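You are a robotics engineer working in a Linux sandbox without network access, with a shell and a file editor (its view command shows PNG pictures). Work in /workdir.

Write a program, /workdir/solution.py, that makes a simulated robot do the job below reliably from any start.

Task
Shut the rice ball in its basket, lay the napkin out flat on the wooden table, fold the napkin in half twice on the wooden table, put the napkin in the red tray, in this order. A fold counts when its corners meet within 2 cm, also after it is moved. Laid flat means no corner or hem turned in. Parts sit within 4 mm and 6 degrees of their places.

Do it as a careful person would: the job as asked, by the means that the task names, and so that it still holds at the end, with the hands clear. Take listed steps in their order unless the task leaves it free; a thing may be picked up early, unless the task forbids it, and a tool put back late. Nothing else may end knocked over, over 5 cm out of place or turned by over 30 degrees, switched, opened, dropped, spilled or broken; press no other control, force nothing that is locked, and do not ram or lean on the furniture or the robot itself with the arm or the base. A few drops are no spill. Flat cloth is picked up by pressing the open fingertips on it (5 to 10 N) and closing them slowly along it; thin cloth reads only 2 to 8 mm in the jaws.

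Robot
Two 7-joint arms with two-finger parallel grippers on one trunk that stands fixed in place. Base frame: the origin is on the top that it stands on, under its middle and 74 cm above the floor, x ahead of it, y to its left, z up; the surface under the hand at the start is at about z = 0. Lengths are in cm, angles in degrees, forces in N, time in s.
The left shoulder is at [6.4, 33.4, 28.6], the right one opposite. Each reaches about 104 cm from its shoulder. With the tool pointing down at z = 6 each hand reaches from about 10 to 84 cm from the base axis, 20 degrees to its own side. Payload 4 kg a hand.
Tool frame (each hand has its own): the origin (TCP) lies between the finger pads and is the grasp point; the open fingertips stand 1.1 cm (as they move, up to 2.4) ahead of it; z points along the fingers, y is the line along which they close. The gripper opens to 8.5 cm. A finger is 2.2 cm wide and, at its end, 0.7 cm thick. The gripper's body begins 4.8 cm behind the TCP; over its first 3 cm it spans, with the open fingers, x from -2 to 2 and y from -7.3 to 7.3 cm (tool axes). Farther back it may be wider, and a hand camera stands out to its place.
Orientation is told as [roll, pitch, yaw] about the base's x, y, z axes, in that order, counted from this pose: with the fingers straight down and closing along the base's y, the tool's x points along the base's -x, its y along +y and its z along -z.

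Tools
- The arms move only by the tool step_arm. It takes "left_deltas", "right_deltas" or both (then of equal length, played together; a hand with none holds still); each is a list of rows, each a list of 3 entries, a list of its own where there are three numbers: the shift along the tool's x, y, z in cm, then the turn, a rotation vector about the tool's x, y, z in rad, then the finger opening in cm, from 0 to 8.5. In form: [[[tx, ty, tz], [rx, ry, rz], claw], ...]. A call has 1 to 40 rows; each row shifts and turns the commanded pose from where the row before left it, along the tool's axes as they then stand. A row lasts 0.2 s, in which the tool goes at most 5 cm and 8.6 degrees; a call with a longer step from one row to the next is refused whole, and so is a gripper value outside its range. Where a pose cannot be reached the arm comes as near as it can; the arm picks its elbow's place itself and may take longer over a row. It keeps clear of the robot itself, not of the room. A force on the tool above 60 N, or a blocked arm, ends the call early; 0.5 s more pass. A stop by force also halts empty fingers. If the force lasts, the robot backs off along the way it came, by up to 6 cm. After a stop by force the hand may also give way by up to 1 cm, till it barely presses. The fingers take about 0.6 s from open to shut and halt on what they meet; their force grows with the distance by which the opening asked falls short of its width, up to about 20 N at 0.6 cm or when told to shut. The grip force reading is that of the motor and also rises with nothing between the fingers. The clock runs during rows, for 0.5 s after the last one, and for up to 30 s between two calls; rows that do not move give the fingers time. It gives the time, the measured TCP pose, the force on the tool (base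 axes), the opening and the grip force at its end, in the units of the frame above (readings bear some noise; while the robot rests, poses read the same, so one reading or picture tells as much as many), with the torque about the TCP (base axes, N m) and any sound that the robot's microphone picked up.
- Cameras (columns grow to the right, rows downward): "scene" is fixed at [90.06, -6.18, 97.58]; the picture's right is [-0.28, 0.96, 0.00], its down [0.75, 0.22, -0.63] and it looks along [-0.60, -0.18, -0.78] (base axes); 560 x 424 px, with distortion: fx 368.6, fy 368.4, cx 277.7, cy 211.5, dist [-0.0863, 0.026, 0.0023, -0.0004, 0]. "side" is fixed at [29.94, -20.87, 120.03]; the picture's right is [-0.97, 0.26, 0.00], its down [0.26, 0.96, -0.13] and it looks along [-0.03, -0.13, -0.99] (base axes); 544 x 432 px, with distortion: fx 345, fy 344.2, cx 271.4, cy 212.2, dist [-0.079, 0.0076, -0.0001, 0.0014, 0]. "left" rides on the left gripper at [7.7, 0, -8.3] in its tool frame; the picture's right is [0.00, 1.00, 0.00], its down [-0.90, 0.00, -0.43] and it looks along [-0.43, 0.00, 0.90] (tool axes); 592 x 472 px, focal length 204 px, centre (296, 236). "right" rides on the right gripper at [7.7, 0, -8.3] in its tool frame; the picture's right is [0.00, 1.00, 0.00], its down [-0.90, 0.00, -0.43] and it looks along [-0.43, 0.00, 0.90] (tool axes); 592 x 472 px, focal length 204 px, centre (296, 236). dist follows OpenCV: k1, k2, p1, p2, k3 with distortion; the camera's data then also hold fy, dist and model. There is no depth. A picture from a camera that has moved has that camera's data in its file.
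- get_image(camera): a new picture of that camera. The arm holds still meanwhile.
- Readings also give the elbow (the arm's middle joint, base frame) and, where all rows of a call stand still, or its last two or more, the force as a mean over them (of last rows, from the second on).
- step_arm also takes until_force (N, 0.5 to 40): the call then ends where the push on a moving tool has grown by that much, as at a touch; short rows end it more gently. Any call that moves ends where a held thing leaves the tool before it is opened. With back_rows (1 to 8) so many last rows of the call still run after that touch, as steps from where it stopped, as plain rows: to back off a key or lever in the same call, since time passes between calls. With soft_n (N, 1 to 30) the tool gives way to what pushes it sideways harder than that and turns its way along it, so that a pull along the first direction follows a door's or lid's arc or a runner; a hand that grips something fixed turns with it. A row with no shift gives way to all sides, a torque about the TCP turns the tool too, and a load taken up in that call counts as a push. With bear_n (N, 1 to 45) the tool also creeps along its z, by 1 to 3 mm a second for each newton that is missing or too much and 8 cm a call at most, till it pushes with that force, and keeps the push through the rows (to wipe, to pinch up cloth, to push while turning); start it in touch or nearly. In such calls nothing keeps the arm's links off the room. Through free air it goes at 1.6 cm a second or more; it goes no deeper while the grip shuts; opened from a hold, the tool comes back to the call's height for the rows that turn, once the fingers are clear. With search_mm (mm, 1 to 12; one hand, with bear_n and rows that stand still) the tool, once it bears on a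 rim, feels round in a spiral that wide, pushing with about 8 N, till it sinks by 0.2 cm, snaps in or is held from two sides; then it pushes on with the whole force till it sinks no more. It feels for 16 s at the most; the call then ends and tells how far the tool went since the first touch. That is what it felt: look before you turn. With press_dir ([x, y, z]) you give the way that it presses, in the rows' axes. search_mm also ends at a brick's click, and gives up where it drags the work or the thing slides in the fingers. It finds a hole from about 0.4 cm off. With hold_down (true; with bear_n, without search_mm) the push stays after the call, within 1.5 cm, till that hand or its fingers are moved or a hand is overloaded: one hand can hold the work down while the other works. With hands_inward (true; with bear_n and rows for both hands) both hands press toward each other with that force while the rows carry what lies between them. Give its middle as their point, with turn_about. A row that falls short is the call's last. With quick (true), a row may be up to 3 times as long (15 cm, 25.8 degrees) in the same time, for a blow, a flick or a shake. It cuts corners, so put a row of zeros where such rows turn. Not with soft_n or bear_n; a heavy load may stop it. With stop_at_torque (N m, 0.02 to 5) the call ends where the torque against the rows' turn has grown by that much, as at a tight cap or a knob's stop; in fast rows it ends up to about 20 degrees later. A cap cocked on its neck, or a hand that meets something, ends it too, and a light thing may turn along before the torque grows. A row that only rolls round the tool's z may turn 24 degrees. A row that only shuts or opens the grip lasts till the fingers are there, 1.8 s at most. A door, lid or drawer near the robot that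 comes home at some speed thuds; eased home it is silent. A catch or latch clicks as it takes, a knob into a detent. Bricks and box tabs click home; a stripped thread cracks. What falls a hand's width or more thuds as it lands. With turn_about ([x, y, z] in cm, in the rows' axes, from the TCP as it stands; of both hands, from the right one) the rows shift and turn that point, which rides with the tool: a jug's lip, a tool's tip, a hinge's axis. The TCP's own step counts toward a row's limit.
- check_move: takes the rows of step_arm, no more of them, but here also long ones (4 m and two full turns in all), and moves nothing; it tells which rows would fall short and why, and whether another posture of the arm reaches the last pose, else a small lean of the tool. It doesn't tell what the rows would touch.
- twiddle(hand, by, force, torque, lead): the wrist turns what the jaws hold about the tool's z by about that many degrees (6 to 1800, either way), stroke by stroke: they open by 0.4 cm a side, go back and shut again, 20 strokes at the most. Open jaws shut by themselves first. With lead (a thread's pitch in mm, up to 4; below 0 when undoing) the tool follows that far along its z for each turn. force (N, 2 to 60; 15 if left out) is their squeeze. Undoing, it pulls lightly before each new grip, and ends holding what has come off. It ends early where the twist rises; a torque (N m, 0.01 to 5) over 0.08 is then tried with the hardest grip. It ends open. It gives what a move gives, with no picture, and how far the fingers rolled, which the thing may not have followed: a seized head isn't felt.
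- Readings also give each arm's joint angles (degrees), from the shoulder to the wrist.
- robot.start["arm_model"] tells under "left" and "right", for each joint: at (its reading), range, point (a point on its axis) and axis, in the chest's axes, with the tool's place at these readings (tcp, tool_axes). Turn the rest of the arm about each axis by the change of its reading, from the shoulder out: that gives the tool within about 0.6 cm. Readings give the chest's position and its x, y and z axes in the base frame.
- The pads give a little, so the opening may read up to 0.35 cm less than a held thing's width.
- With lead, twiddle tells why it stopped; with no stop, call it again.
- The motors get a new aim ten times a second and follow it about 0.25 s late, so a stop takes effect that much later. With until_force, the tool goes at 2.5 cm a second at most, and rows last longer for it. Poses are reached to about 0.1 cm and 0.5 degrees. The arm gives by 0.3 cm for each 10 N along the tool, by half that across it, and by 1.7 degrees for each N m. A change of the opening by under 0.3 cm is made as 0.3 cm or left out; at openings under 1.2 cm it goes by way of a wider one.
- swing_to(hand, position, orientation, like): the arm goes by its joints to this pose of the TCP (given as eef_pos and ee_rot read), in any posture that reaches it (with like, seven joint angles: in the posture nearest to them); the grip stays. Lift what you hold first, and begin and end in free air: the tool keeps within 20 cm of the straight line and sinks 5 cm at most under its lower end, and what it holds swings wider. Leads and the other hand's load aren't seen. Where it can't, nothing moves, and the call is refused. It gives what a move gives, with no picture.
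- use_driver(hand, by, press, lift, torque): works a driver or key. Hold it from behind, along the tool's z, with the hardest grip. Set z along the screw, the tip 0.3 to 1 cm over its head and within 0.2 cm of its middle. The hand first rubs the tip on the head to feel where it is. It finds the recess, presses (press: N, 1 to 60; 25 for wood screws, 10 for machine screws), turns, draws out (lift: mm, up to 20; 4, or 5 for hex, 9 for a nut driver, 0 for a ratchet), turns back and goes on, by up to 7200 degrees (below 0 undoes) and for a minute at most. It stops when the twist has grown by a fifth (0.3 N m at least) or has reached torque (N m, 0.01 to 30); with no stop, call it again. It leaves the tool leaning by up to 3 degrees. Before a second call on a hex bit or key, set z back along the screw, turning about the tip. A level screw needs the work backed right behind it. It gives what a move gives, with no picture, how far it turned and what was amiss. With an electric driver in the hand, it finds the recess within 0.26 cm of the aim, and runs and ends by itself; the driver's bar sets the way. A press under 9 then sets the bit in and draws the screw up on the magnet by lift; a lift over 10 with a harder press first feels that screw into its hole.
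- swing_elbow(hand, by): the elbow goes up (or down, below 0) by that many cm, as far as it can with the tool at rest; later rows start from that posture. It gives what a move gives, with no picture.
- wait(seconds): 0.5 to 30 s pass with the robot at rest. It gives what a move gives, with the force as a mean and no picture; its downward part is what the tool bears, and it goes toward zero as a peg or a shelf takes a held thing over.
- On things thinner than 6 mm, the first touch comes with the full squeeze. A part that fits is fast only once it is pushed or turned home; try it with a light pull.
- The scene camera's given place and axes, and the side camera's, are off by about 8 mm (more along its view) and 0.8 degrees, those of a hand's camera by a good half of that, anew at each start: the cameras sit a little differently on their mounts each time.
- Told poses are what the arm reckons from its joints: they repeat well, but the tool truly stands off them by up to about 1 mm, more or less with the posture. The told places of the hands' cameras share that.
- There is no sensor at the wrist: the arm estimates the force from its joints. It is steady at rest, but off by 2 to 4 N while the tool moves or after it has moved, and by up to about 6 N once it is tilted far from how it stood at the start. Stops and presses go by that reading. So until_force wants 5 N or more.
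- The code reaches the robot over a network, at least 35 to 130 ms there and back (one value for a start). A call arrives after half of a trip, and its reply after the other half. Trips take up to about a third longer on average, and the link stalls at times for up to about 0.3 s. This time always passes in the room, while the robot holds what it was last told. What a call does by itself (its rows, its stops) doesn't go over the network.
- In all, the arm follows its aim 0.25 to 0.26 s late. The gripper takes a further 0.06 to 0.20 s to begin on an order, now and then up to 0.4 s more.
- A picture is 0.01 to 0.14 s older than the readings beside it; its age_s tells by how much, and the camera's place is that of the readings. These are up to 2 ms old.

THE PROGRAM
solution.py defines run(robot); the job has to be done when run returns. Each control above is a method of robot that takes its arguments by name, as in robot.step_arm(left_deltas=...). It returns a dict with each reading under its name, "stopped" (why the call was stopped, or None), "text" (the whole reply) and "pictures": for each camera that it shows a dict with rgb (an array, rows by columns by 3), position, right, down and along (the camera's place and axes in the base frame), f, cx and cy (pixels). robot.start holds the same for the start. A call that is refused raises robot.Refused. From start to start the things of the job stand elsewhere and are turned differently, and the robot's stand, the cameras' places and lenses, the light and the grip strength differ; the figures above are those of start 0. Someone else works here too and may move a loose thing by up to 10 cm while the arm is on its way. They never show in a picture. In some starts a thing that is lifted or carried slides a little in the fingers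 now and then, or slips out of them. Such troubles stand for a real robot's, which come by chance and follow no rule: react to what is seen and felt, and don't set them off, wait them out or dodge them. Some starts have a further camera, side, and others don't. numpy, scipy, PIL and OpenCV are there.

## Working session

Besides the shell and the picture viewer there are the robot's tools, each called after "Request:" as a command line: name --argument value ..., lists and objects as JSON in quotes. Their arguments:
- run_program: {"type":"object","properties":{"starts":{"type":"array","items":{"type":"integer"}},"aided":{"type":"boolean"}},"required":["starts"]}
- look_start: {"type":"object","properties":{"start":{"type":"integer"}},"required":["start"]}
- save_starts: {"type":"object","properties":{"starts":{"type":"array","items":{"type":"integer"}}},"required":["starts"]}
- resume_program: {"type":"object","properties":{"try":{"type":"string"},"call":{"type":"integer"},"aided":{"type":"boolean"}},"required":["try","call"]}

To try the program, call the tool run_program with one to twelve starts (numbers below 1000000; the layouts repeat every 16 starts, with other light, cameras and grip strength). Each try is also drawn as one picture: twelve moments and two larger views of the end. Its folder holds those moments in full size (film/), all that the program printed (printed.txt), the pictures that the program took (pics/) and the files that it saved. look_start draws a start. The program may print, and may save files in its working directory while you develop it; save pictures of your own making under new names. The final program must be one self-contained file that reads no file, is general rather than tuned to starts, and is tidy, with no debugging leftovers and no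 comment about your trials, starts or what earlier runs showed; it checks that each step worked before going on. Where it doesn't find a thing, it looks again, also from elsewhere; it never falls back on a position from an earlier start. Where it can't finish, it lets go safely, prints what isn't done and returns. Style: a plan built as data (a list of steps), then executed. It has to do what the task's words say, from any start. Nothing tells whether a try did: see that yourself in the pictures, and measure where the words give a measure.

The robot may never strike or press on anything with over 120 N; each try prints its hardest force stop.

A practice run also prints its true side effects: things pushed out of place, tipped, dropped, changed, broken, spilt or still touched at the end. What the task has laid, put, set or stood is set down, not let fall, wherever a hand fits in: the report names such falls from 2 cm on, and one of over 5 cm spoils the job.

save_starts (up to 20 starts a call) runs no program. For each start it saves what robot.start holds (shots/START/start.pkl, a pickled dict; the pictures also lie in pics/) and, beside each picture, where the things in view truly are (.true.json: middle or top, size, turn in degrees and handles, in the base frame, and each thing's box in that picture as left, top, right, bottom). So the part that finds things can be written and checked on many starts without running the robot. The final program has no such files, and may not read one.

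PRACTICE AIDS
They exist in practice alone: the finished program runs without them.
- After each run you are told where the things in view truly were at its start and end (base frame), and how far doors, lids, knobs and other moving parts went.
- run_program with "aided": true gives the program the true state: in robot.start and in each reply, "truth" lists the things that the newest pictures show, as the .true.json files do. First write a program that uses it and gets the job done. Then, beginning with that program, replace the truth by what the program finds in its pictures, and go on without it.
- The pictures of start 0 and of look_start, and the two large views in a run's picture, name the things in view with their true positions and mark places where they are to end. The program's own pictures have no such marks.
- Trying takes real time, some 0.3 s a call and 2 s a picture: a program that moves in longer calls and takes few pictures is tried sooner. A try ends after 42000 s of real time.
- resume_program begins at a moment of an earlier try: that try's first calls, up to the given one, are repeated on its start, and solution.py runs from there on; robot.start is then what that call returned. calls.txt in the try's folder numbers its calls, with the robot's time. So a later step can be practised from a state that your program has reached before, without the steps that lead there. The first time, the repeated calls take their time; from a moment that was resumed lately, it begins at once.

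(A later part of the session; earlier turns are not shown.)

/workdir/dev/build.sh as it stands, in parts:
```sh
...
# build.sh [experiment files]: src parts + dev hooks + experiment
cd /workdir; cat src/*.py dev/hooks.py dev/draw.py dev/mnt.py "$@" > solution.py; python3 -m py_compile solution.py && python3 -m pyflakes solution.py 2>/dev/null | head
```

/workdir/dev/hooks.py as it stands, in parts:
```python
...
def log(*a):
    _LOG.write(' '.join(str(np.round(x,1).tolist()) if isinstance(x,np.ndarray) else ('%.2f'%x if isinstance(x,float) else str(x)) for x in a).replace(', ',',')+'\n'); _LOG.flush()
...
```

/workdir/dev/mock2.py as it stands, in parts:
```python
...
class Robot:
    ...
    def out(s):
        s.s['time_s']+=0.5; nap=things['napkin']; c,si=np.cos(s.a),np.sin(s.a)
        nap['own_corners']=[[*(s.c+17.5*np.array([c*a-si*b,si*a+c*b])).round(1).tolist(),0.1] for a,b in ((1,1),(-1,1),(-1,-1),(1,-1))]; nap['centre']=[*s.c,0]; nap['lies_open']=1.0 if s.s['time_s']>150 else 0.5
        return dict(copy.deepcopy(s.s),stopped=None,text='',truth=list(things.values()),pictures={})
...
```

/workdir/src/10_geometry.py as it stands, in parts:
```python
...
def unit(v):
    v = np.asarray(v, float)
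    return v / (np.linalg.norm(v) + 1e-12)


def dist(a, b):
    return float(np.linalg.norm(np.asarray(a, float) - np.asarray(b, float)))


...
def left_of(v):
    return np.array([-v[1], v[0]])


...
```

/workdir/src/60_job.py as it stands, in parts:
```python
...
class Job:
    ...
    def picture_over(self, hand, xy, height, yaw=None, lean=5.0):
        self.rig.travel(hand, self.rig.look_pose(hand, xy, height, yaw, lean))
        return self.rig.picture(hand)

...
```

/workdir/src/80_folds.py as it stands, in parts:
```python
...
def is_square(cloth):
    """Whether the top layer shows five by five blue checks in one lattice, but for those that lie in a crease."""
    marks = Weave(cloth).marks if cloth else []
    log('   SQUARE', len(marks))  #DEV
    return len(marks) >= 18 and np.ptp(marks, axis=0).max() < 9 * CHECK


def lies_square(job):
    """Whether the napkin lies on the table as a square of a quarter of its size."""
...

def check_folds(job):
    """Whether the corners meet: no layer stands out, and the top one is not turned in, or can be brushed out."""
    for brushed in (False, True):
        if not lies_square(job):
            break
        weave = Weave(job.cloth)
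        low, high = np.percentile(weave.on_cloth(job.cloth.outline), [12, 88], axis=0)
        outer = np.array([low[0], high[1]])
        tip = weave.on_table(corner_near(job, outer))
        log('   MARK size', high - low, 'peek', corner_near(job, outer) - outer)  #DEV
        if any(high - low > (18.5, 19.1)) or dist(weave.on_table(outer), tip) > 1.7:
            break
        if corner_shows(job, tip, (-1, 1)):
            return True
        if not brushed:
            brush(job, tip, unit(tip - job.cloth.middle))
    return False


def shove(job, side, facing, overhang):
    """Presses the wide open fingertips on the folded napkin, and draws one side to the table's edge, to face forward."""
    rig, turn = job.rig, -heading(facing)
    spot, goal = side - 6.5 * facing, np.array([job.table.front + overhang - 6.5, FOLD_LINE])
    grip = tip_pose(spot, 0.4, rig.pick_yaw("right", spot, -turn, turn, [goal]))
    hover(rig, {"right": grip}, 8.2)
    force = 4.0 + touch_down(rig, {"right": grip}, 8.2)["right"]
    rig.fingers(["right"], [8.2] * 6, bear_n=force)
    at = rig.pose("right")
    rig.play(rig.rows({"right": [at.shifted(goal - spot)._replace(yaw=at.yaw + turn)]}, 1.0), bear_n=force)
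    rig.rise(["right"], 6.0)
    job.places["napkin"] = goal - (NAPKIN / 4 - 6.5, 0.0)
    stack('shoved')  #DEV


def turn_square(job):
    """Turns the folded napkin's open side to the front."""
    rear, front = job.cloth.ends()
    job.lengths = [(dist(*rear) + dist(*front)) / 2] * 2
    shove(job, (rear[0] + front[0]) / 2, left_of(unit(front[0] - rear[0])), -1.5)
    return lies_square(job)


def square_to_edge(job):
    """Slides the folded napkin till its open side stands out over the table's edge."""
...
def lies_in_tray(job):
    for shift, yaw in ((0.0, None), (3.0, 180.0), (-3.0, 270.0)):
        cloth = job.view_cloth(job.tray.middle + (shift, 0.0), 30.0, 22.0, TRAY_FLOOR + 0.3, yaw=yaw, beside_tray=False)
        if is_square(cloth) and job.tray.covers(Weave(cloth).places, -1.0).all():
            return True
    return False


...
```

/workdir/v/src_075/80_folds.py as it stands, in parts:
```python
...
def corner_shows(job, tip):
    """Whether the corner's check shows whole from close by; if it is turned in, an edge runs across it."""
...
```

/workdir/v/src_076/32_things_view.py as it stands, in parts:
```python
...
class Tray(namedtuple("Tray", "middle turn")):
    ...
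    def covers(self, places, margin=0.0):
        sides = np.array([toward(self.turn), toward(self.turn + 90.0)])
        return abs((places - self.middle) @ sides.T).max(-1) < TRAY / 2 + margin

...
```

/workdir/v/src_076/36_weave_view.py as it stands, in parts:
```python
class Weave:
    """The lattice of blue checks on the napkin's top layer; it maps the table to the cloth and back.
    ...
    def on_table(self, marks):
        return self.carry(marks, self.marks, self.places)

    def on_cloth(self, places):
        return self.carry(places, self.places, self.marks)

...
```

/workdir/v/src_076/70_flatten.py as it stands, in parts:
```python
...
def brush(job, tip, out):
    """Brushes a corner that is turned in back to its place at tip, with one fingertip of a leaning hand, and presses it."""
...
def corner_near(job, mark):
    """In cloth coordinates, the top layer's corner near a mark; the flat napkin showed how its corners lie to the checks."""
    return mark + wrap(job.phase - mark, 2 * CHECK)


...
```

```bash
cd /workdir; python3 - <<'E'
f='src/80_folds.py'
s=open(f).read(); i=s.index('def check_folds'); k=s.index('def shove')
s=s[:i]+'''def open_corner(job, signs):
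    """The folded napkin's size, the corner of its outline that points along the signs, and the top layer's corner there."""
    weave = Weave(job.cloth)
    low, high = np.percentile(weave.on_cloth(job.cloth.outline), [12, 88], axis=0)
    outer = np.where(np.array(signs) > 0, high, low)
    log('   MARK size', signs, high - low, 'peek', corner_near(job, outer) - outer)  #DEV
    return high - low, weave.on_table(outer), weave.on_table(corner_near(job, outer))


def check_folds(job, signs=(-1, 1), largest=(18.5, 19.1)):
    """Whether the corners meet: no layer stands out, and the top one is not turned in, or can be brushed out."""
    for brushed in (False, True):
        if not lies_square(job):
            break
        size, outer, tip = open_corner(job, signs)
        if any(size > largest) or dist(outer, tip) > 1.7:
            break
        if corner_shows(job, tip, signs):
            return True
        if not brushed:
            brush(job, tip, unit(tip - job.cloth.middle))
    return False


'''+s[k:]
a='''    return lies_square(job)


def square_to_edge'''
assert a in s
s=s.replace(a,'''    job.phase = -left_of(job.phase)
    return check_folds(job, (1, 1), (19.1, 18.5))


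def square_to_edge''')
s=s.replace('''    """Turns the folded napkin's open side to the front."""''','''    """Turns the folded napkin's open side to the front, and sees that the corners still meet."""''')
a='''        if is_square(cloth) and job.tray.covers(Weave(cloth).places, -1.0).all():
'''
s=s.replace(a,a+'''            tray_shots(job)  #DEV
''')
open(f,'w').write(s)
open('dev/hooks.py','a').write('''def tray_shots(job):
    try:
        size,outer,tip=open_corner(job,(1,1)); log('   MARK intray',corner_shows(job,tip,(1,1)))
        job.picture_over('right',tip+(11.0,4.0),20.0,200.0,-15.0)
    except (ValueError,IndexError,TypeError) as e: log('   MARK shots failed',repr(e))
''')
E
dev/bv.sh dev/full.py "most=16"; sed -n 12,60p dev/mock.py | cut -c1-200; cat dev/mock2.py | cut -c1-200 | tail -22; cat src/35_cloth_view.py | head -50
```

```text
    def __init__(s):
        s.s={k:v for k,v in st.items() if k!='pictures'}; s.start=dict(st,truth=list(things.values())); s.c=np.array(things['napkin']['centre'][:2]) if not os.environ.get("FLAT") else np.array([35.,-2
        s.arms={h:G['Arm'](st,h) for h in ('left','right')}
    def out(s):
        s.s['time_s']+=0.5; nap=things['napkin']; c,si=np.cos(s.a),np.sin(s.a)
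        nap['own_corners']=[[*(s.c+17.5*np.array([c*a-si*b,si*a+c*b])).round(1).tolist(),0.1] for a,b in ((1,1),(-1,1),(-1,-1),(1,-1))]; nap['centre']=[*s.c,0]; nap['lies_open']=1.0 if s.s['time_s']>1
        return dict(copy.deepcopy(s.s),stopped=None,text='',truth=list(things.values()),pictures={})
    def put(s,h,p,M):
        s.s[h+'_eef_pos']=list(map(float,p)); s.s[h+'_ee_rot']=R.from_matrix(M@D).as_euler('xyz',degrees=True).tolist()
        a=s.arms[h]; b=a.bearing(p-M[:,2]*31); yaw=np.degrees(np.arctan2(-M[1,0],-M[0,0])); j=(yaw-b)%360-180
        if abs(j)>172: print('WRIST STOP',h,np.round(p),round(yaw),'call',s.n)
        if np.linalg.norm(p-M[:,2]*31-a.shoulder)<24.5: print('TOO NEAR',h,np.round(p),'call',s.n)
        s.s[h+'_joint angles']=[0]*6+[j*a.axes[0,2]]; s.s[h+'_elbow']=[*(a.base+0.3*((p-M[:,2]*31)[:2]-a.base)),60]
    def get(s,h): return np.array(s.s[h+'_eef_pos']),R.from_euler('xyz',s.s[h+'_ee_rot'],degrees=True).as_matrix()@D
    def step_arm(s,left_deltas=None,right_deltas=None,**o):
        s.n+=1; json.dumps([left_deltas,right_deltas,o])
        if left_deltas and right_deltas: assert len(left_deltas)==len(right_deltas)
        for h,rows in (('left',left_deltas),('right',right_deltas)):
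            if not rows: continue
            assert 1<=len(rows)<=40; p,M=s.get(h)
            for t,r,g in rows:
                assert np.linalg.norm(t)<=5 and np.linalg.norm(r)<=np.radians(8.6) and 0<=g<=8.5,(t,r,g)
                p=p+M@t; M=M@R.from_rotvec(r).as_matrix(); s.put(h,p,M)
                if h=='right' and g==0 and p[2]>40: s.c=np.array([things['wooden table']['top'][0]+19,-4])
            s.s[h+'_finger_gap']=max(g,0.2)
        if 'bear_n' in o: assert 1<=o['bear_n']<=45
        s.s['time_s']+=0.2*len(left_deltas or right_deltas); return s.out()
    def swing_to(s,hand,position,orientation,like=None):
        s.n+=1; print('swing',hand,'call',s.n); s.put(hand,np.array(position),R.from_euler('xyz',orientation,degrees=True).as_matrix()@D); s.s['time_s']+=6; return s.out()
    def swing_elbow(s,hand,by): s.n+=1; return s.out()
    def wait(s,seconds): s.n+=1; assert seconds>=.5; return s.out()
    def get_image(s,camera):
        s.n+=1; pic=dict(st['pictures'][camera])
        if camera in ('left','right'):
            p,M=s.get(camera); A=np.array([[0,1,0],[-.9026,0,-.4305],[-.4305,0,.9026]])@M.T; c=p+M@[7.7,0,-8.3]
            v,u=np.mgrid[0:472,0:592]; d=np.stack([(u-296)/204,(v-236)/204,np.ones(u.shape)],-1)@A; P=c+d*(-c[2]/np.minimum(d[...,2:],-1e-3))
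            q=(P[...,:2]-s.c+17.5)/1.75; ins=(abs(P[...,:2]-s.c)<getattr(s,"half",(17.5,17.5))).all(-1); k=(q//1%2).sum(-1).astype(int)
            im=np.where(ins[...,None],np.array([[235,232,225],[185,185,200],[70,95,175]])[k],[215,175,125]).astype(np.uint8)
            pic.update(rgb=cv2.GaussianBlur(im,(0,0),.7),position=c,right=A[0],down=A[1],along=A[2])
        return dict(s.out(),pictures={camera:pic})
r=Robot(); tb=things['wooden table']['top']; TR=[G['Tray'](np.array(things['red tray']['centre'][:2]),G['wrap'](things['red tray']['yaw'],90))]
P=lambda k:np.array(things[k]['centre'][:2])
G['find_table']=lambda p:G['Table'](tb[0]+39,tb[1]+69.5); G['mount_error']=lambda *a:np.zeros(3)
G['find_tray']=lambda p,t,c,h:TR[0]
G['find_basket']=lambda *a:P('rice basket')
G['find_ball']=lambda p,t,c,h,foot=.5:P('sticky rice ball' if foot==.5 else 'rice basket')
G['find_lid']=lambda p,t,c,h,foot=.5:P('woven lid' if foot==.5 else 'rice basket')
_step=r.step_arm; HELD=[0]
def step(left_deltas=None,right_deltas=None,**o):
        if g>0: HELD[0]=0
        if HELD[0]: r.s['right_finger_gap']=2.16
        if 'until_force' in o and np.hypot(*(p[:2]-P('rice basket')))<1: p[2]=11.2 if HELD[0] else 9.6; return dict(r.out(),stopped='touch')
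    if left_deltas and abs(q[2]-3.4)<.01 and not right_deltas and left_deltas[-1][2]==0:
        y=G['Rig'](type('S',(),dict(start=dict(st,**r.s)))).pose('left').yaw-180; TR[0]=G['Tray'](np.array(q[:2])+G['toward'](y+90)*12.3,G['wrap'](y,90))
    return r.out()
r.step_arm=step
globals().update({k:v for k,v in G.items() if k not in ('R','D','P')})
rb=Spy(r); job=Job(rb); job.table=Table(tb[0]+39.85,tb[1]+69.5); TR[0]=job.tray=Tray(job.tray_place,0.); G['front_edge']=lambda p,t,b:t.front
r.half=(17.5,8.75); r.c=np.array([job.table.front-20.5,-10.5]); view_folded(job,r.c); job.lengths=np.linalg.norm(np.subtract(*job.cloth.ends()),axis=1)
job.phase=np.array([.875,.875]); print('slide',slide_to_edge(job))
r.c=np.array([job.table.front+2.6-17.5,-10.5]); view_folded(job,r.c); print('slide',slide_to_edge(job)); print('fold',fold_again(job))
r.half=(8.75,8.75); r.c=job.places['napkin']; job.phase=np.array([.875,.875]); brush(job,r.c+(-8.75,8.75),unit((-1,1))); [brush(job,job.work_place+17.5*np.array(s),unit(s)) for s in ((1,1),(1,-1),(-1,
_sh=G['shove']
def sh(job,*a): _sh(job,*a); r.c=job.places['napkin']
G['shove']=sh
print('turn',turn_square(job)); print('edge',square_to_edge(job)); print('bring',bring_tray(job))
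_l=G['lies_in_tray']
def l(job): r.c=job.tray.middle; return _l(job)
G['lies_in_tray']=l
print('tray',put_in_tray(job)); job.layings=1; print('clear',clear_tray(job))
r.half=(17.5,17.5); r.c=job.work_place; TR[0]=job.tray=Tray(job.tray_place,0.); find_napkin(job); print('choose',choose_top_corner(job),job.spare_turns); job.phase=job.phase+1.75; print('choose',choos


# ---------------------------------------------------------------- seeing the napkin

NAPKIN = 35.0            # side of the napkin
CHECK = NAPKIN / 20      # side of one of its checks

# u and v run along the two edges; match tells how well the checks fit a true corner that lies
# flat, and blue which of the two edges has a blue stripe along it.
Corner = namedtuple("Corner", "tip u v match blue")


class Cloth:
    """The napkin as one top view shows it."""

    def __init__(self, view, mask):
        self.view, self.mask = view, mask
        self.outline = view.outline(mask)
        self.area = mask.sum() * view.step ** 2
        self.middle = view.grid[mask].mean(0)
        self.depth = view.distance_from(~mask)
        self.corners = sorted(self.find_corners(), key=lambda c: -c.match)

    @classmethod
    def find(cls, view, allowed, least, glossy):
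        """The blue checks and the pale ones among them, told by their colour from the wood and from gleams on the tray."""
        usable = view.seen & allowed
        lit = usable & (view.light > 45)
        if lit.sum() < 500:
            return None
        wood = np.percentile(view.warmth[lit], 85)
        blue = view.morph(usable & (view.warmth < wood - 0.95) & (view.rgb[..., 2] > 45), cv2.MORPH_OPEN, 0.2)
        if blue.sum() * view.step ** 2 < least / 5:
            return None
        away = view.distance_from(blue)
        core = view.morph(blue, cv2.MORPH_CLOSE, 2.0)
        white = np.percentile(view.warmth[core], 85)
        around = (lit & (away > 3.5) & (away < 8.0) & (abs(view.warmth - wood) < 0.3)).astype(np.float32)
        window = (int(20 / view.step),) * 2
        local = (cv2.blur(view.warmth * around, window) + 1e-3 * wood) / (cv2.blur(around, window) + 1e-3)
        bright = view.light > 0.3 * np.percentile(view.light[core], 85)
        pale = usable & (view.warmth < (white + local) / 2) & (away < 3.2) & (bright | core)
        pale &= ~glossy | (view.redness < np.percentile(view.redness[core], 85) + 0.06)
        mask = filled_part(view.morph(pale, cv2.MORPH_OPEN, 0.2), blue)
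        return cls(view, mask) if mask.sum() * view.step ** 2 > least else None

    def inside(self, places):
        """How far inside the outline the places lie."""
        return self.view.at(self.depth, places)
```

```bash
cd /workdir; for n in 7 11; do timeout 280 python3 dev/mock2.py $n 2>&1 | tail -22 | tr '\n' ';' | cut -c1-900; echo; grep -E "MARK (size|intray|shots|corner)" /tmp/mock/log.txt | cut -c1-140; done
```

```text
WRIST STOP left [51. -3. 12.] -18 call 156;WRIST STOP left [50. -3. 13.] -20 call 156;WRIST STOP left [33.  5.  6.] -13 call 158;WRIST STOP left [34.  5.  5.] -13 call 158;WRIST STOP left [35.  4.  4.] -12 call 158;WRIST STOP left [35.  4.  4.] -12 call 158;WRIST STOP left [35.  4.  4.] -10 call 159;WRIST STOP left [35.  4.  4.] -7 call 159;WRIST STOP left [35.  4.  4.] -17 call 160;WRIST STOP left [35.  4.  4.] -14 call 160;WRIST STOP left [35.  4.  4.] -12 call 160;WRIST STOP left [35.  4.  4.] -10 call 161;WRIST STOP left [35.  4.  4.] -7 call 161;WRIST STOP left [36.  8.  5.] -12 call 162;WRIST STOP left [36.  9.  6.] -12 call 162;swing right call 164;tray True;swing left call 173;clear False;choose True 4;choose True 4;False;

   MARK size (-1,1) [17.5,17.5] peek [-1.7,-1.7]
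   MARK size (1,1) [17.5,17.5] peek [-1.7,0.0]
   MARK corner (1,1) hue 0.00 steep 0.00 []
   MARK size (1,1) [17.3,17.4] peek [-1.6,0.1]
   MARK intray False
   MARK corner (1,-1) hue -0.00 steep 0.01 [[0.0,-1.6,0.1]]
   MARK corner (1,-1) hue -0.00 steep 0.00 [[1.7,0.1,0.1]]
   MARK corner (1,1) hue 0.60 steep 0.00 [[-1.5,0.2,0.1]]
WRIST STOP left [29.  4.  5.] -16 call 161;WRIST STOP left [30.  4.  4.] -14 call 161;WRIST STOP left [30.  4.  4.] -13 call 161;WRIST STOP left [30.  4.  4.] -12 call 162;WRIST STOP left [30.  4.  4.] -8 call 162;WRIST STOP left [30.  4.  4.] -18 call 163;WRIST STOP left [30.  4.  4.] -15 call 163;WRIST STOP left [30.  4.  4.] -13 call 163;WRIST STOP left [30.  4.  4.] -12 call 164;WRIST STOP left [30.  4.  4.] -8 call 164;WRIST STOP left [31.  8.  5.] -12 call 165;WRIST STOP left [31.  9.  6.] -12 call 165;swing right call 167;tray True;swing right call 174;swing left call 177;clear False;swing right call 190;swing right call 193;choose True 4;choose True 4;False;

   MARK size (-1,1) [17.5,17.5] peek [-1.7,-1.7]
   MARK size (1,1) [17.5,17.5] peek [-1.7,0.0]
   MARK corner (1,1) hue 0.00 steep 0.00 []
   MARK size (1,1) [17.3,17.4] peek [-1.6,0.1]
   MARK intray False
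   MARK corner (1,-1) hue -0.00 steep 0.01 [[0.0,-1.6,0.1]]
   MARK corner (1,-1) hue -0.00 steep 0.00 [[1.7,0.1,0.1]]
   MARK corner (1,1) hue 0.60 steep 0.00 [[-1.5,0.2,0.1]]
```

Request:
run_program --starts '[214,215,216,217,218,219,220,221,222,223,224,225]' --aided true

```text
start 214: the program ran to its end; ended at 1387 s after 719 calls; force stops 0; side effects: none; picture: runs/085_start214/film.png
truly, at the start (base frame, cm): rice basket middle [46.8, -57.5, 4.0], turned 9.0 degrees; sticky rice ball middle [45.7, -91.1, 2.7], turned 2.0 degrees; woven lid middle [34.7, -87.6, 3.5], turned 172.0 degrees; napkin middle [17.7, -86.9, 1.8], its own corners [[21.8, -85.5, 0.1], [27.7, -91.3, 1.3], [16.7, -94.3, 0.1], [7.3, -73.9, 0.1]], 34% lying open; wooden table top [16.5, -27.5, 0.0], turned -90.0 degrees; rice tray top [37.0, -2.8, 0.4], turned 107.0 degrees; red tray middle [37.0, -2.8, 1.0], turned 107.0 degrees
truly, at the end (base frame, cm): rice basket middle [46.9, -57.5, 4.0], turned 9.0 degrees; sticky rice ball middle [46.4, -56.8, 5.6], turned 3.0 degrees; woven lid middle [46.9, -57.5, 7.6], turned 172.0 degrees; napkin middle [36.1, -21.0, 0.7], its own corners [[26.1, -10.1, 1.1], [52.5, -12.4, 0.1], [52.7, -33.2, 0.1], [19.5, -30.0, 0.1]], 53% lying open; wooden table top [16.5, -27.5, 0.0], turned -90.0 degrees; rice tray top [37.0, -2.6, 0.4], turned 106.0 degrees; red tray middle [37.0, -2.6, 1.0], turned 106.0 degrees
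Not done (dev: enough layings): lay the napkin out flat; see that the corner that will be on top lies flat; fold the napkin in half; slide the napkin's end over the table's edge; fold the napkin in half again; check both folds; turn the napkin's open side to the front; slide that side over the table's edge; bring the tray; put the napkin in the tray; slide the tray back.

start 215: the program ran to its end; ended at 518 s after 269 calls; force stops 0; side effects: none; picture: runs/085_start215/film.png
truly, at the start (base frame, cm): rice basket middle [46.9, -50.3, 4.0], turned -159.0 degrees; sticky rice ball middle [43.5, -64.8, 3.2], turned -84.0 degrees; woven lid middle [37.4, -82.7, 3.6], turned 156.0 degrees; napkin middle [11.8, -75.6, 1.5], its own corners [[15.7, -74.7, 0.1], [19.5, -83.1, 0.9], [7.5, -87.1, 0.1], [5.0, -62.4, 0.1]], 31% lying open; wooden table top [16.5, -22.5, 0.0], turned -90.0 degrees; rice tray top [33.0, 5.8, 0.4], turned 71.0 degrees; red tray middle [33.0, 5.8, 1.0], turned 71.0 degrees; salad leaflet middle [11.1, -119.0, 13.3], turned 90.0 degrees
truly, at the end (base frame, cm): rice basket middle [47.0, -50.1, 4.0], turned -159.0 degrees; sticky rice ball middle [47.0, -49.8, 5.6], turned -84.0 degrees; woven lid middle [47.0, -50.2, 7.6], turned 155.0 degrees; napkin middle [33.8, 6.2, 0.7], its own corners [[44.3, 11.4, 0.5], [44.3, 11.8, 0.6], [44.6, 10.6, 0.5], [41.2, 9.9, 0.5]], 26% lying open; wooden table top [16.5, -22.5, 0.0], turned -90.0 degrees; rice tray top [32.5, 6.1, 0.4], turned 72.0 degrees; red tray middle [32.5, 6.1, 1.0], turned 72.0 degrees; rice board middle [44.2, -73.2, 0.5], turned 76.0 degrees
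Done.

start 216: the program ran to its end; ended at 2000 s after 963 calls; force stops 1, the hardest at 72 N; side effects: none; picture: runs/085_start216/film.png
truly, at the start (base frame, cm): rice basket middle [43.1, -49.0, 4.0], turned 123.0 degrees; sticky rice ball middle [48.7, -63.7, 3.2], turned 20.0 degrees; woven lid middle [40.3, -83.8, 3.6], turned 51.0 degrees; napkin middle [21.2, -77.9, 1.6], its own corners [[25.7, -77.8, 0.1], [26.8, -87.9, 1.8], [17.1, -89.8, 0.1], [12.7, -62.8, 0.3]], 36% lying open; wooden table top [16.5, -22.5, 0.0], turned -90.0 degrees; rice tray top [35.8, 3.8, 0.4], turned 58.0 degrees; red tray middle [35.8, 3.8, 1.0], turned 58.0 degrees; rice board middle [43.4, -70.3, 0.5], turned 82.0 degrees
truly, at the end (base frame, cm): rice basket middle [43.2, -48.8, 4.0], turned 123.0 degrees; sticky rice ball middle [42.9, -48.7, 5.6], turned 21.0 degrees; woven lid middle [43.2, -48.9, 7.6], turned 50.0 degrees; napkin middle [34.1, -13.6, 0.9], its own corners [[17.8, 1.5, 1.7], [21.9, -24.5, 0.1], [55.2, -23.2, 0.7], [42.8, -9.8, 1.4]], 47% lying open; wooden table top [16.5, -22.5, 0.0], turned -90.0 degrees; rice tray top [35.8, 4.0, 0.4], turned 58.0 degrees; red tray middle [35.8, 4.0, 1.0], turned 58.0 degrees; rice board middle [43.4, -70.3, 0.5], turned 82.0 degrees
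Not done (dev: enough layings): lay the napkin out flat; see that the corner that will be on top lies flat; fold the napkin in half; slide the napkin's end over the table's edge; fold the napkin in half again; check both folds; turn the napkin's open side to the front; slide that side over the table's edge; bring the tray; put the napkin in the tray; slide the tray back.

start 217: the program ran to its end; ended at 610 s after 305 calls; force stops 0; side effects: none; picture: runs/085_start217/film.png
truly, at the start (base frame, cm): rice basket middle [47.6, -50.3, 4.0], turned 71.0 degrees; sticky rice ball middle [34.3, -62.6, 2.8], turned 140.0 degrees; woven lid middle [42.9, -81.6, 3.7], turned -61.0 degrees; napkin middle [22.9, -78.9, 1.9], its own corners [[25.2, -76.0, 0.1], [30.3, -81.4, 0.1], [21.2, -89.6, 0.1], [10.5, -69.2, 0.1]], 33% lying open; wooden table top [16.5, -22.5, 0.0], turned -90.0 degrees; rice tray top [39.4, 4.1, 0.4], turned 102.0 degrees; red tray middle [39.4, 4.1, 1.0], turned 102.0 degrees; rice board middle [41.2, -69.9, 0.5], turned 90.0 degrees
truly, at the end (base frame, cm): rice basket middle [47.9, -50.3, 4.0], turned 73.0 degrees; sticky rice ball middle [48.7, -50.3, 5.6], turned 143.0 degrees; woven lid middle [47.9, -50.4, 7.6], turned -56.0 degrees; napkin middle [39.4, 4.5, 0.7], its own corners [[45.7, 14.6, 0.5], [45.8, 14.7, 1.3], [45.6, 14.6, 1.3], [45.2, 14.5, 1.3]], 26% lying open; wooden table top [16.5, -22.5, 0.0], turned -90.0 degrees; rice tray top [38.9, 4.2, 0.4], turned 103.0 degrees; red tray middle [38.9, 4.2, 1.0], turned 103.0 degrees; rice board middle [41.2, -69.9, 0.5], turned 90.0 degrees
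Done.

start 218: the program ran to its end; ended at 539 s after 261 calls; force stops 0; side effects: none; picture: runs/085_start218/film.png
truly, at the start (base frame, cm): rice basket middle [46.6, -53.6, 4.0], turned -172.0 degrees; sticky rice ball middle [38.7, -68.2, 2.3], turned -171.0 degrees; woven lid middle [38.1, -87.2, 3.6], turned -131.0 degrees; napkin middle [19.5, -83.9, 1.7], its own corners [[22.6, -81.3, 0.1], [30.0, -86.2, 1.6], [20.4, -93.1, 0.1], [5.0, -76.0, 0.1]], 32% lying open; wooden table top [16.5, -27.5, 0.0], turned -90.0 degrees; rice tray top [39.9, -0.4, 0.4], turned 92.0 degrees; rice board middle [45.1, -75.5, 0.5], turned 78.0 degrees; red tray middle [39.9, -0.4, 1.0], turned 92.0 degrees
truly, at the end (base frame, cm): rice basket middle [46.5, -53.7, 4.0], turned -172.0 degrees; sticky rice ball middle [46.5, -53.8, 5.6], turned -171.0 degrees; woven lid middle [46.6, -53.6, 7.6], turned -132.0 degrees; napkin middle [41.0, -0.8, 0.7], its own corners [[48.7, 7.8, 1.4], [48.6, 8.3, 1.2], [50.1, 6.9, 0.6], [49.7, 6.9, 0.5]], 26% lying open; wooden table top [16.5, -27.5, 0.0], turned -90.0 degrees; rice tray top [39.5, -0.7, 0.4], turned 92.0 degrees; red tray middle [39.5, -0.7, 1.0], turned 92.0 degrees
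Done.

start 219: the program ran to its end; ended at 1258 s after 606 calls; force stops 0; side effects: none; picture: runs/085_start219/film.png
truly, at the start (base frame, cm): rice basket middle [43.1, -51.7, 4.0], turned 162.0 degrees; sticky rice ball middle [46.4, -71.5, 2.2], turned 29.0 degrees; woven lid middle [33.0, -87.1, 3.6], turned -70.0 degrees; napkin middle [10.0, -80.6, 1.8], its own corners [[14.1, -78.3, 0.1], [18.7, -86.1, 0.8], [10.5, -91.1, 0.1], [-2.4, -70.8, 0.1]], 28% lying open; wooden table top [11.5, -27.5, 0.0], turned -90.0 degrees; rice tray top [31.5, -5.9, 0.4], turned 81.0 degrees; red tray middle [31.5, -5.9, 1.0], turned 81.0 degrees
truly, at the end (base frame, cm): rice basket middle [43.2, -51.6, 4.0], turned 161.0 degrees; sticky rice ball middle [43.4, -51.7, 5.6], turned 27.0 degrees; woven lid middle [43.1, -51.6, 7.6], turned -71.0 degrees; napkin middle [31.4, -5.9, 1.2], its own corners [[31.5, -12.9, 0.5], [41.6, -0.2, 1.0], [42.0, 1.0, 1.1], [41.0, 2.0, 1.0]], 25% lying open; wooden table top [11.5, -27.5, 0.0], turned -90.0 degrees; rice tray top [31.2, -5.7, 0.4], turned 81.0 degrees; red tray middle [31.2, -5.7, 1.0], turned 81.0 degrees
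Done.

start 220: the program ran to its end; ended at 1010 s after 513 calls; force stops 0; side effects: none; picture: runs/085_start220/film.png
truly, at the start (base frame, cm): rice basket middle [50.1, -47.3, 4.0], turned -20.0 degrees; sticky rice ball middle [38.7, -60.2, 2.9], turned 66.0 degrees; woven lid middle [41.2, -76.9, 3.6], turned 2.0 degrees; napkin middle [16.5, -79.9, 1.7], its own corners [[21.2, -77.9, 0.1], [23.5, -87.3, 1.8], [14.1, -89.0, 0.1], [4.7, -68.6, 0.4]], 31% lying open; wooden table top [16.5, -22.5, 0.0], turned -90.0 degrees; rice tray top [38.4, 3.4, 0.4], turned 89.0 degrees; rice board middle [46.2, -66.9, 0.5], turned 96.0 degrees; red tray middle [38.4, 3.4, 1.0], turned 89.0 degrees
truly, at the end (base frame, cm): rice basket middle [50.3, -47.4, 4.0], turned -20.0 degrees; sticky rice ball middle [51.2, -47.4, 5.6], turned 63.0 degrees; woven lid middle [50.3, -47.3, 7.6], turned -3.0 degrees; napkin middle [38.8, 3.9, 0.6], its own corners [[47.0, 12.9, 0.7], [46.9, 12.6, 0.5], [47.1, 12.1, 0.9], [46.9, 12.4, 0.8]], 26% lying open; wooden table top [16.5, -22.5, 0.0], turned -90.0 degrees; rice tray top [38.1, 3.8, 0.4], turned 90.0 degrees; red tray middle [38.1, 3.8, 1.0], turned 90.0 degrees; rice board middle [46.2, -66.9, 0.5], turned 96.0 degrees
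Done.

start 221: the program ran to its end; ended at 751 s after 347 calls; force stops 0; side effects: none; picture: runs/085_start221/film.png
truly, at the start (base frame, cm): rice basket middle [44.1, -49.5, 4.0], turned 44.0 degrees; sticky rice ball middle [35.6, -70.7, 2.2], turned 14.0 degrees; woven lid middle [48.5, -80.7, 3.7], turned -70.0 degrees; napkin middle [17.0, -73.2, 1.7], its own corners [[20.6, -71.5, 0.1], [27.1, -75.1, 1.2], [15.2, -84.8, 0.1], [4.3, -62.5, 0.1]], 33% lying open; wooden table top [16.5, -22.5, 0.0], turned -90.0 degrees; rice tray top [35.5, 1.9, 0.4], turned 100.0 degrees; rice board middle [45.5, -70.0, 0.5], turned 90.0 degrees; red tray middle [35.5, 1.9, 1.0], turned 100.0 degrees
truly, at the end (base frame, cm): rice basket middle [44.1, -49.4, 4.0], turned 44.0 degrees; sticky rice ball middle [44.2, -49.3, 5.6], turned 11.0 degrees; woven lid middle [44.1, -49.4, 7.6], turned -68.0 degrees; napkin middle [35.8, 2.8, 0.7], its own corners [[42.2, 12.8, 0.5], [42.4, 12.4, 1.6], [42.7, 12.6, 0.9], [42.5, 12.9, 0.5]], 26% lying open; wooden table top [16.5, -22.5, 0.0], turned -90.0 degrees; rice tray top [35.2, 2.1, 0.4], turned 100.0 degrees; red tray middle [35.2, 2.1, 1.0], turned 100.0 degrees; rice board middle [45.5, -70.0, 0.5], turned 90.0 degrees
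Done.

start 222: the program ran to its end; ended at 495 s after 252 calls; force stops 0; side effects: none; picture: runs/085_start222/film.png
truly, at the start (base frame, cm): rice basket middle [44.6, -47.0, 4.0], turned -78.0 degrees; sticky rice ball middle [39.0, -59.2, 2.2], turned 13.0 degrees; woven lid middle [41.6, -77.0, 3.8], turned -23.0 degrees; napkin middle [15.9, -76.6, 1.7], its own corners [[21.6, -75.3, 0.9], [22.4, -84.8, 1.0], [11.9, -87.3, 0.1], [10.2, -61.2, 0.1]], 34% lying open; wooden table top [16.5, -22.5, 0.0], turned -90.0 degrees; rice tray top [36.5, 2.0, 0.4], turned 79.0 degrees; red tray middle [36.5, 2.0, 1.0], turned 79.0 degrees; rice board middle [47.3, -70.3, 0.5], turned 86.0 degrees
truly, at the end (base frame, cm): rice basket middle [44.6, -47.0, 4.0], turned -78.0 degrees; sticky rice ball middle [44.6, -46.9, 5.6], turned 11.0 degrees; woven lid middle [44.6, -47.2, 7.6], turned -20.0 degrees; napkin middle [37.4, 1.4, 0.6], its own corners [[46.8, 8.1, 1.4], [47.1, 8.4, 1.1], [47.4, 7.8, 0.7], [47.2, 8.1, 0.6]], 26% lying open; wooden table top [16.5, -22.5, 0.0], turned -90.0 degrees; rice tray top [36.4, 1.8, 0.4], turned 79.0 degrees; red tray middle [36.4, 1.8, 1.0], turned 79.0 degrees; rice board middle [47.3, -70.3, 0.5], turned 86.0 degrees
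Done.

start 223: the program ran to its end; ended at 1444 s after 764 calls; force stops 0; side effects: none; picture: runs/085_start223/film.png
truly, at the start (base frame, cm): rice basket middle [50.4, -50.7, 4.0], turned 79.0 degrees; sticky rice ball middle [34.5, -63.5, 3.2], turned -32.0 degrees; woven lid middle [35.6, -81.6, 3.6], turned -128.0 degrees; napkin middle [12.5, -75.2, 1.7], its own corners [[17.6, -72.9, 0.1], [19.6, -83.6, 1.8], [6.5, -83.6, 0.1], [2.1, -63.6, 0.2]], 32% lying open; wooden table top [16.5, -22.5, 0.0], turned -90.0 degrees; rice tray top [38.1, 1.3, 0.4], turned 91.0 degrees; red tray middle [38.1, 1.3, 1.0], turned 91.0 degrees; rice board middle [41.1, -71.1, 0.5], turned 103.0 degrees
truly, at the end (base frame, cm): rice basket middle [50.4, -50.6, 4.0], turned 79.0 degrees; sticky rice ball middle [50.2, -50.2, 5.6], turned -32.0 degrees; woven lid middle [50.4, -50.6, 7.6], turned -129.0 degrees; napkin middle [38.7, -17.6, 0.6], its own corners [[21.9, -9.6, 3.5], [53.5, -8.8, 1.1], [57.4, -28.9, -0.7], [22.6, -29.9, 0.1]], 56% lying open; wooden table top [16.5, -22.5, 0.0], turned -90.0 degrees; rice tray top [37.8, 1.5, 0.4], turned 91.0 degrees; red tray middle [37.8, 1.5, 1.0], turned 91.0 degrees; rice board middle [41.1, -71.1, 0.5], turned 103.0 degrees
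Not done (dev: enough layings): lay the napkin out flat; see that the corner that will be on top lies flat; fold the napkin in half; slide the napkin's end over the table's edge; fold the napkin in half again; check both folds; turn the napkin's open side to the front; slide that side over the table's edge; bring the tray; put the napkin in the tray; slide the tray back.

start 224: the program ran to its end; ended at 615 s after 318 calls; force stops 0; side effects: none; picture: runs/085_start224/film.png
truly, at the start (base frame, cm): rice basket middle [42.8, -52.2, 4.0], turned 108.0 degrees; sticky rice ball middle [53.8, -67.6, 2.8], turned 100.0 degrees; woven lid middle [36.8, -77.9, 3.7], turned -43.0 degrees; napkin middle [16.2, -72.6, 1.8], its own corners [[19.8, -67.7, 0.1], [25.5, -76.9, 1.8], [16.2, -82.4, 0.1], [0.8, -65.4, 0.2]], 35% lying open; wooden table top [16.5, -22.5, 0.0], turned -90.0 degrees; rice tray top [35.7, 5.5, 0.4], turned 95.0 degrees; rice board middle [45.1, -74.0, 0.5], turned 78.0 degrees; red tray middle [35.7, 5.5, 1.0], turned 95.0 degrees
truly, at the end (base frame, cm): rice basket middle [42.5, -52.3, 4.0], turned 109.0 degrees; sticky rice ball middle [41.6, -52.3, 5.6], turned 107.0 degrees; woven lid middle [42.6, -52.2, 7.6], turned -53.0 degrees; napkin middle [36.1, 5.6, 0.7], its own corners [[43.7, 14.7, 0.5], [43.8, 14.6, 0.7], [43.2, 15.4, 0.7], [43.0, 15.3, 0.8]], 26% lying open; wooden table top [16.5, -22.5, 0.0], turned -90.0 degrees; rice tray top [35.3, 5.5, 0.4], turned 96.0 degrees; red tray middle [35.3, 5.5, 1.0], turned 96.0 degrees
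Done.

start 225: the program ran to its end; ended at 1189 s after 586 calls; force stops 0; side effects: none; picture: runs/085_start225/film.png
truly, at the start (base frame, cm): rice basket middle [45.5, -45.8, 4.0], turned -148.0 degrees; sticky rice ball middle [55.3, -66.9, 2.2], turned -6.0 degrees; woven lid middle [43.1, -77.4, 3.6], turned -57.0 degrees; napkin middle [18.8, -71.6, 1.8], its own corners [[21.5, -67.8, 0.1], [28.6, -72.0, 2.2], [21.7, -83.9, 0.1], [6.1, -66.1, 0.1]], 37% lying open; wooden table top [16.5, -17.5, 0.0], turned -90.0 degrees; rice tray top [38.3, 9.1, 0.4], turned 78.0 degrees; red tray middle [38.3, 9.1, 1.0], turned 78.0 degrees; rice board middle [47.2, -65.7, 0.5], turned 82.0 degrees; salad leaflet middle [11.1, -114.0, 13.3], turned 90.0 degrees
truly, at the end (base frame, cm): rice basket middle [45.6, -45.8, 4.0], turned -147.0 degrees; sticky rice ball middle [45.4, -45.7, 5.6], turned 0.0 degrees; woven lid middle [45.6, -45.8, 7.6], turned -51.0 degrees; napkin middle [38.9, 9.5, 0.7], its own corners [[48.8, 16.0, 0.9], [49.0, 15.3, 1.6], [48.8, 15.8, 0.8], [46.9, 14.1, 0.6]], 26% lying open; wooden table top [16.5, -17.5, 0.0], turned -90.0 degrees; rice tray top [38.2, 9.3, 0.4], turned 78.0 degrees; red tray middle [38.2, 9.3, 1.0], turned 78.0 degrees; rice board middle [47.2, -65.7, 0.5], turned 82.0 degrees
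Done.
```

```bash
cd /workdir
for s in 214 215 216 217 218 219 220 221 222 223 224 225; do echo -n "$s: "; grep -E "^STEP" runs/085_start$s/log.txt | awk '{n=$2; sub("lay_out","L",n); sub("choose_top_corner","top",n); sub("fold_once","F1",n); sub("slide_to_edge","sl",n); sub("fold_again","F2",n); sub("check_folds","ck",n); sub("turn_square","turn",n); sub("square_to_edge","sq",n); sub("put_in_tray","PUT",n); if (n ~ /look_about|put_ball|shut_b|clear_tray|make_room|bring_tray|return_tray/ && $3=="True") next; printf "%s%s@%s ", n, ($3=="True"?"+":"-"), $6}'; echo; done
```

```text
214: L-@122 L-@150 L-@191 L-@231 L+@262 top+@264 F1-@286 L-@316 L-@354 L-@378 L-@412 L-@455 L-@493 L-@535 L-@582 L-@619 L-@668 L-@707 
215: L+@149 top+@151 F1+@173 sl+@180 F2+@195 ck+@199 turn+@208 sq+@217 PUT+@255 
216: L+@151 top+@195 F1+@219 sl+@226 F2+@241 ck-@258 L-@314 L+@378 top+@378 F1+@401 sl+@408 F2+@423 ck-@440 L-@488 L-@523 L+@609 top+@609 F1+@633 sl+@640 F2+@655 ck-@672 L-@720 L-@750 L-@793 L-@811 L-@826 L-@854 L-@859 L-@874 L-@912 L-@951 
217: L-@113 L-@137 L+@180 top+@182 F1+@204 sl+@218 F2+@233 ck+@237 turn+@246 sq+@255 PUT+@293 
218: L+@139 top+@141 F1+@165 sl+@172 F2+@187 ck+@191 turn+@200 sq+@209 PUT+@247 
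219: L+@160 top+@163 F1+@187 sl+@196 F2+@211 ck-@232 L-@292 L-@322 L-@364 L-@404 L+@478 top+@481 F1+@505 sl+@514 F2+@529 ck+@533 turn+@542 sq+@552 PUT+@590 
220: shut_basket-@51 L-@139 L-@180 L+@205 top+@259 F1+@283 sl+@290 F2+@305 ck-@322 L+@380 top+@380 F1+@404 sl+@413 F2+@428 ck+@445 turn+@454 sq+@463 PUT+@499 
221: L-@119 L-@157 L-@195 L+@225 top+@227 F1+@251 sl+@258 F2+@273 ck+@279 turn+@288 sq+@297 PUT+@333 
222: L+@129 top+@131 F1+@156 sl+@163 F2+@178 ck+@182 turn+@191 sq+@200 PUT+@238 
223: L-@110 L+@132 top+@134 F1+@158 sl+@165 F2+@180 ck-@197 L-@230 L-@268 L-@309 L-@349 L-@396 L-@435 L-@469 L-@507 L-@554 L-@594 L-@635 L-@673 L-@711 L-@752 
224: shut_basket-@50 L-@128 L+@173 top+@175 F1+@222 sl+@229 F2+@244 ck+@248 turn+@257 sq+@266 PUT+@304 
225: L-@103 L-@139 L-@177 L-@194 L-@233 L+@257 top+@259 F1-@283 L-@313 L-@367 L+@401 top+@468 F1+@490 sl+@497 F2+@512 ck+@516 turn+@525 sq+@534 PUT+@572 
```

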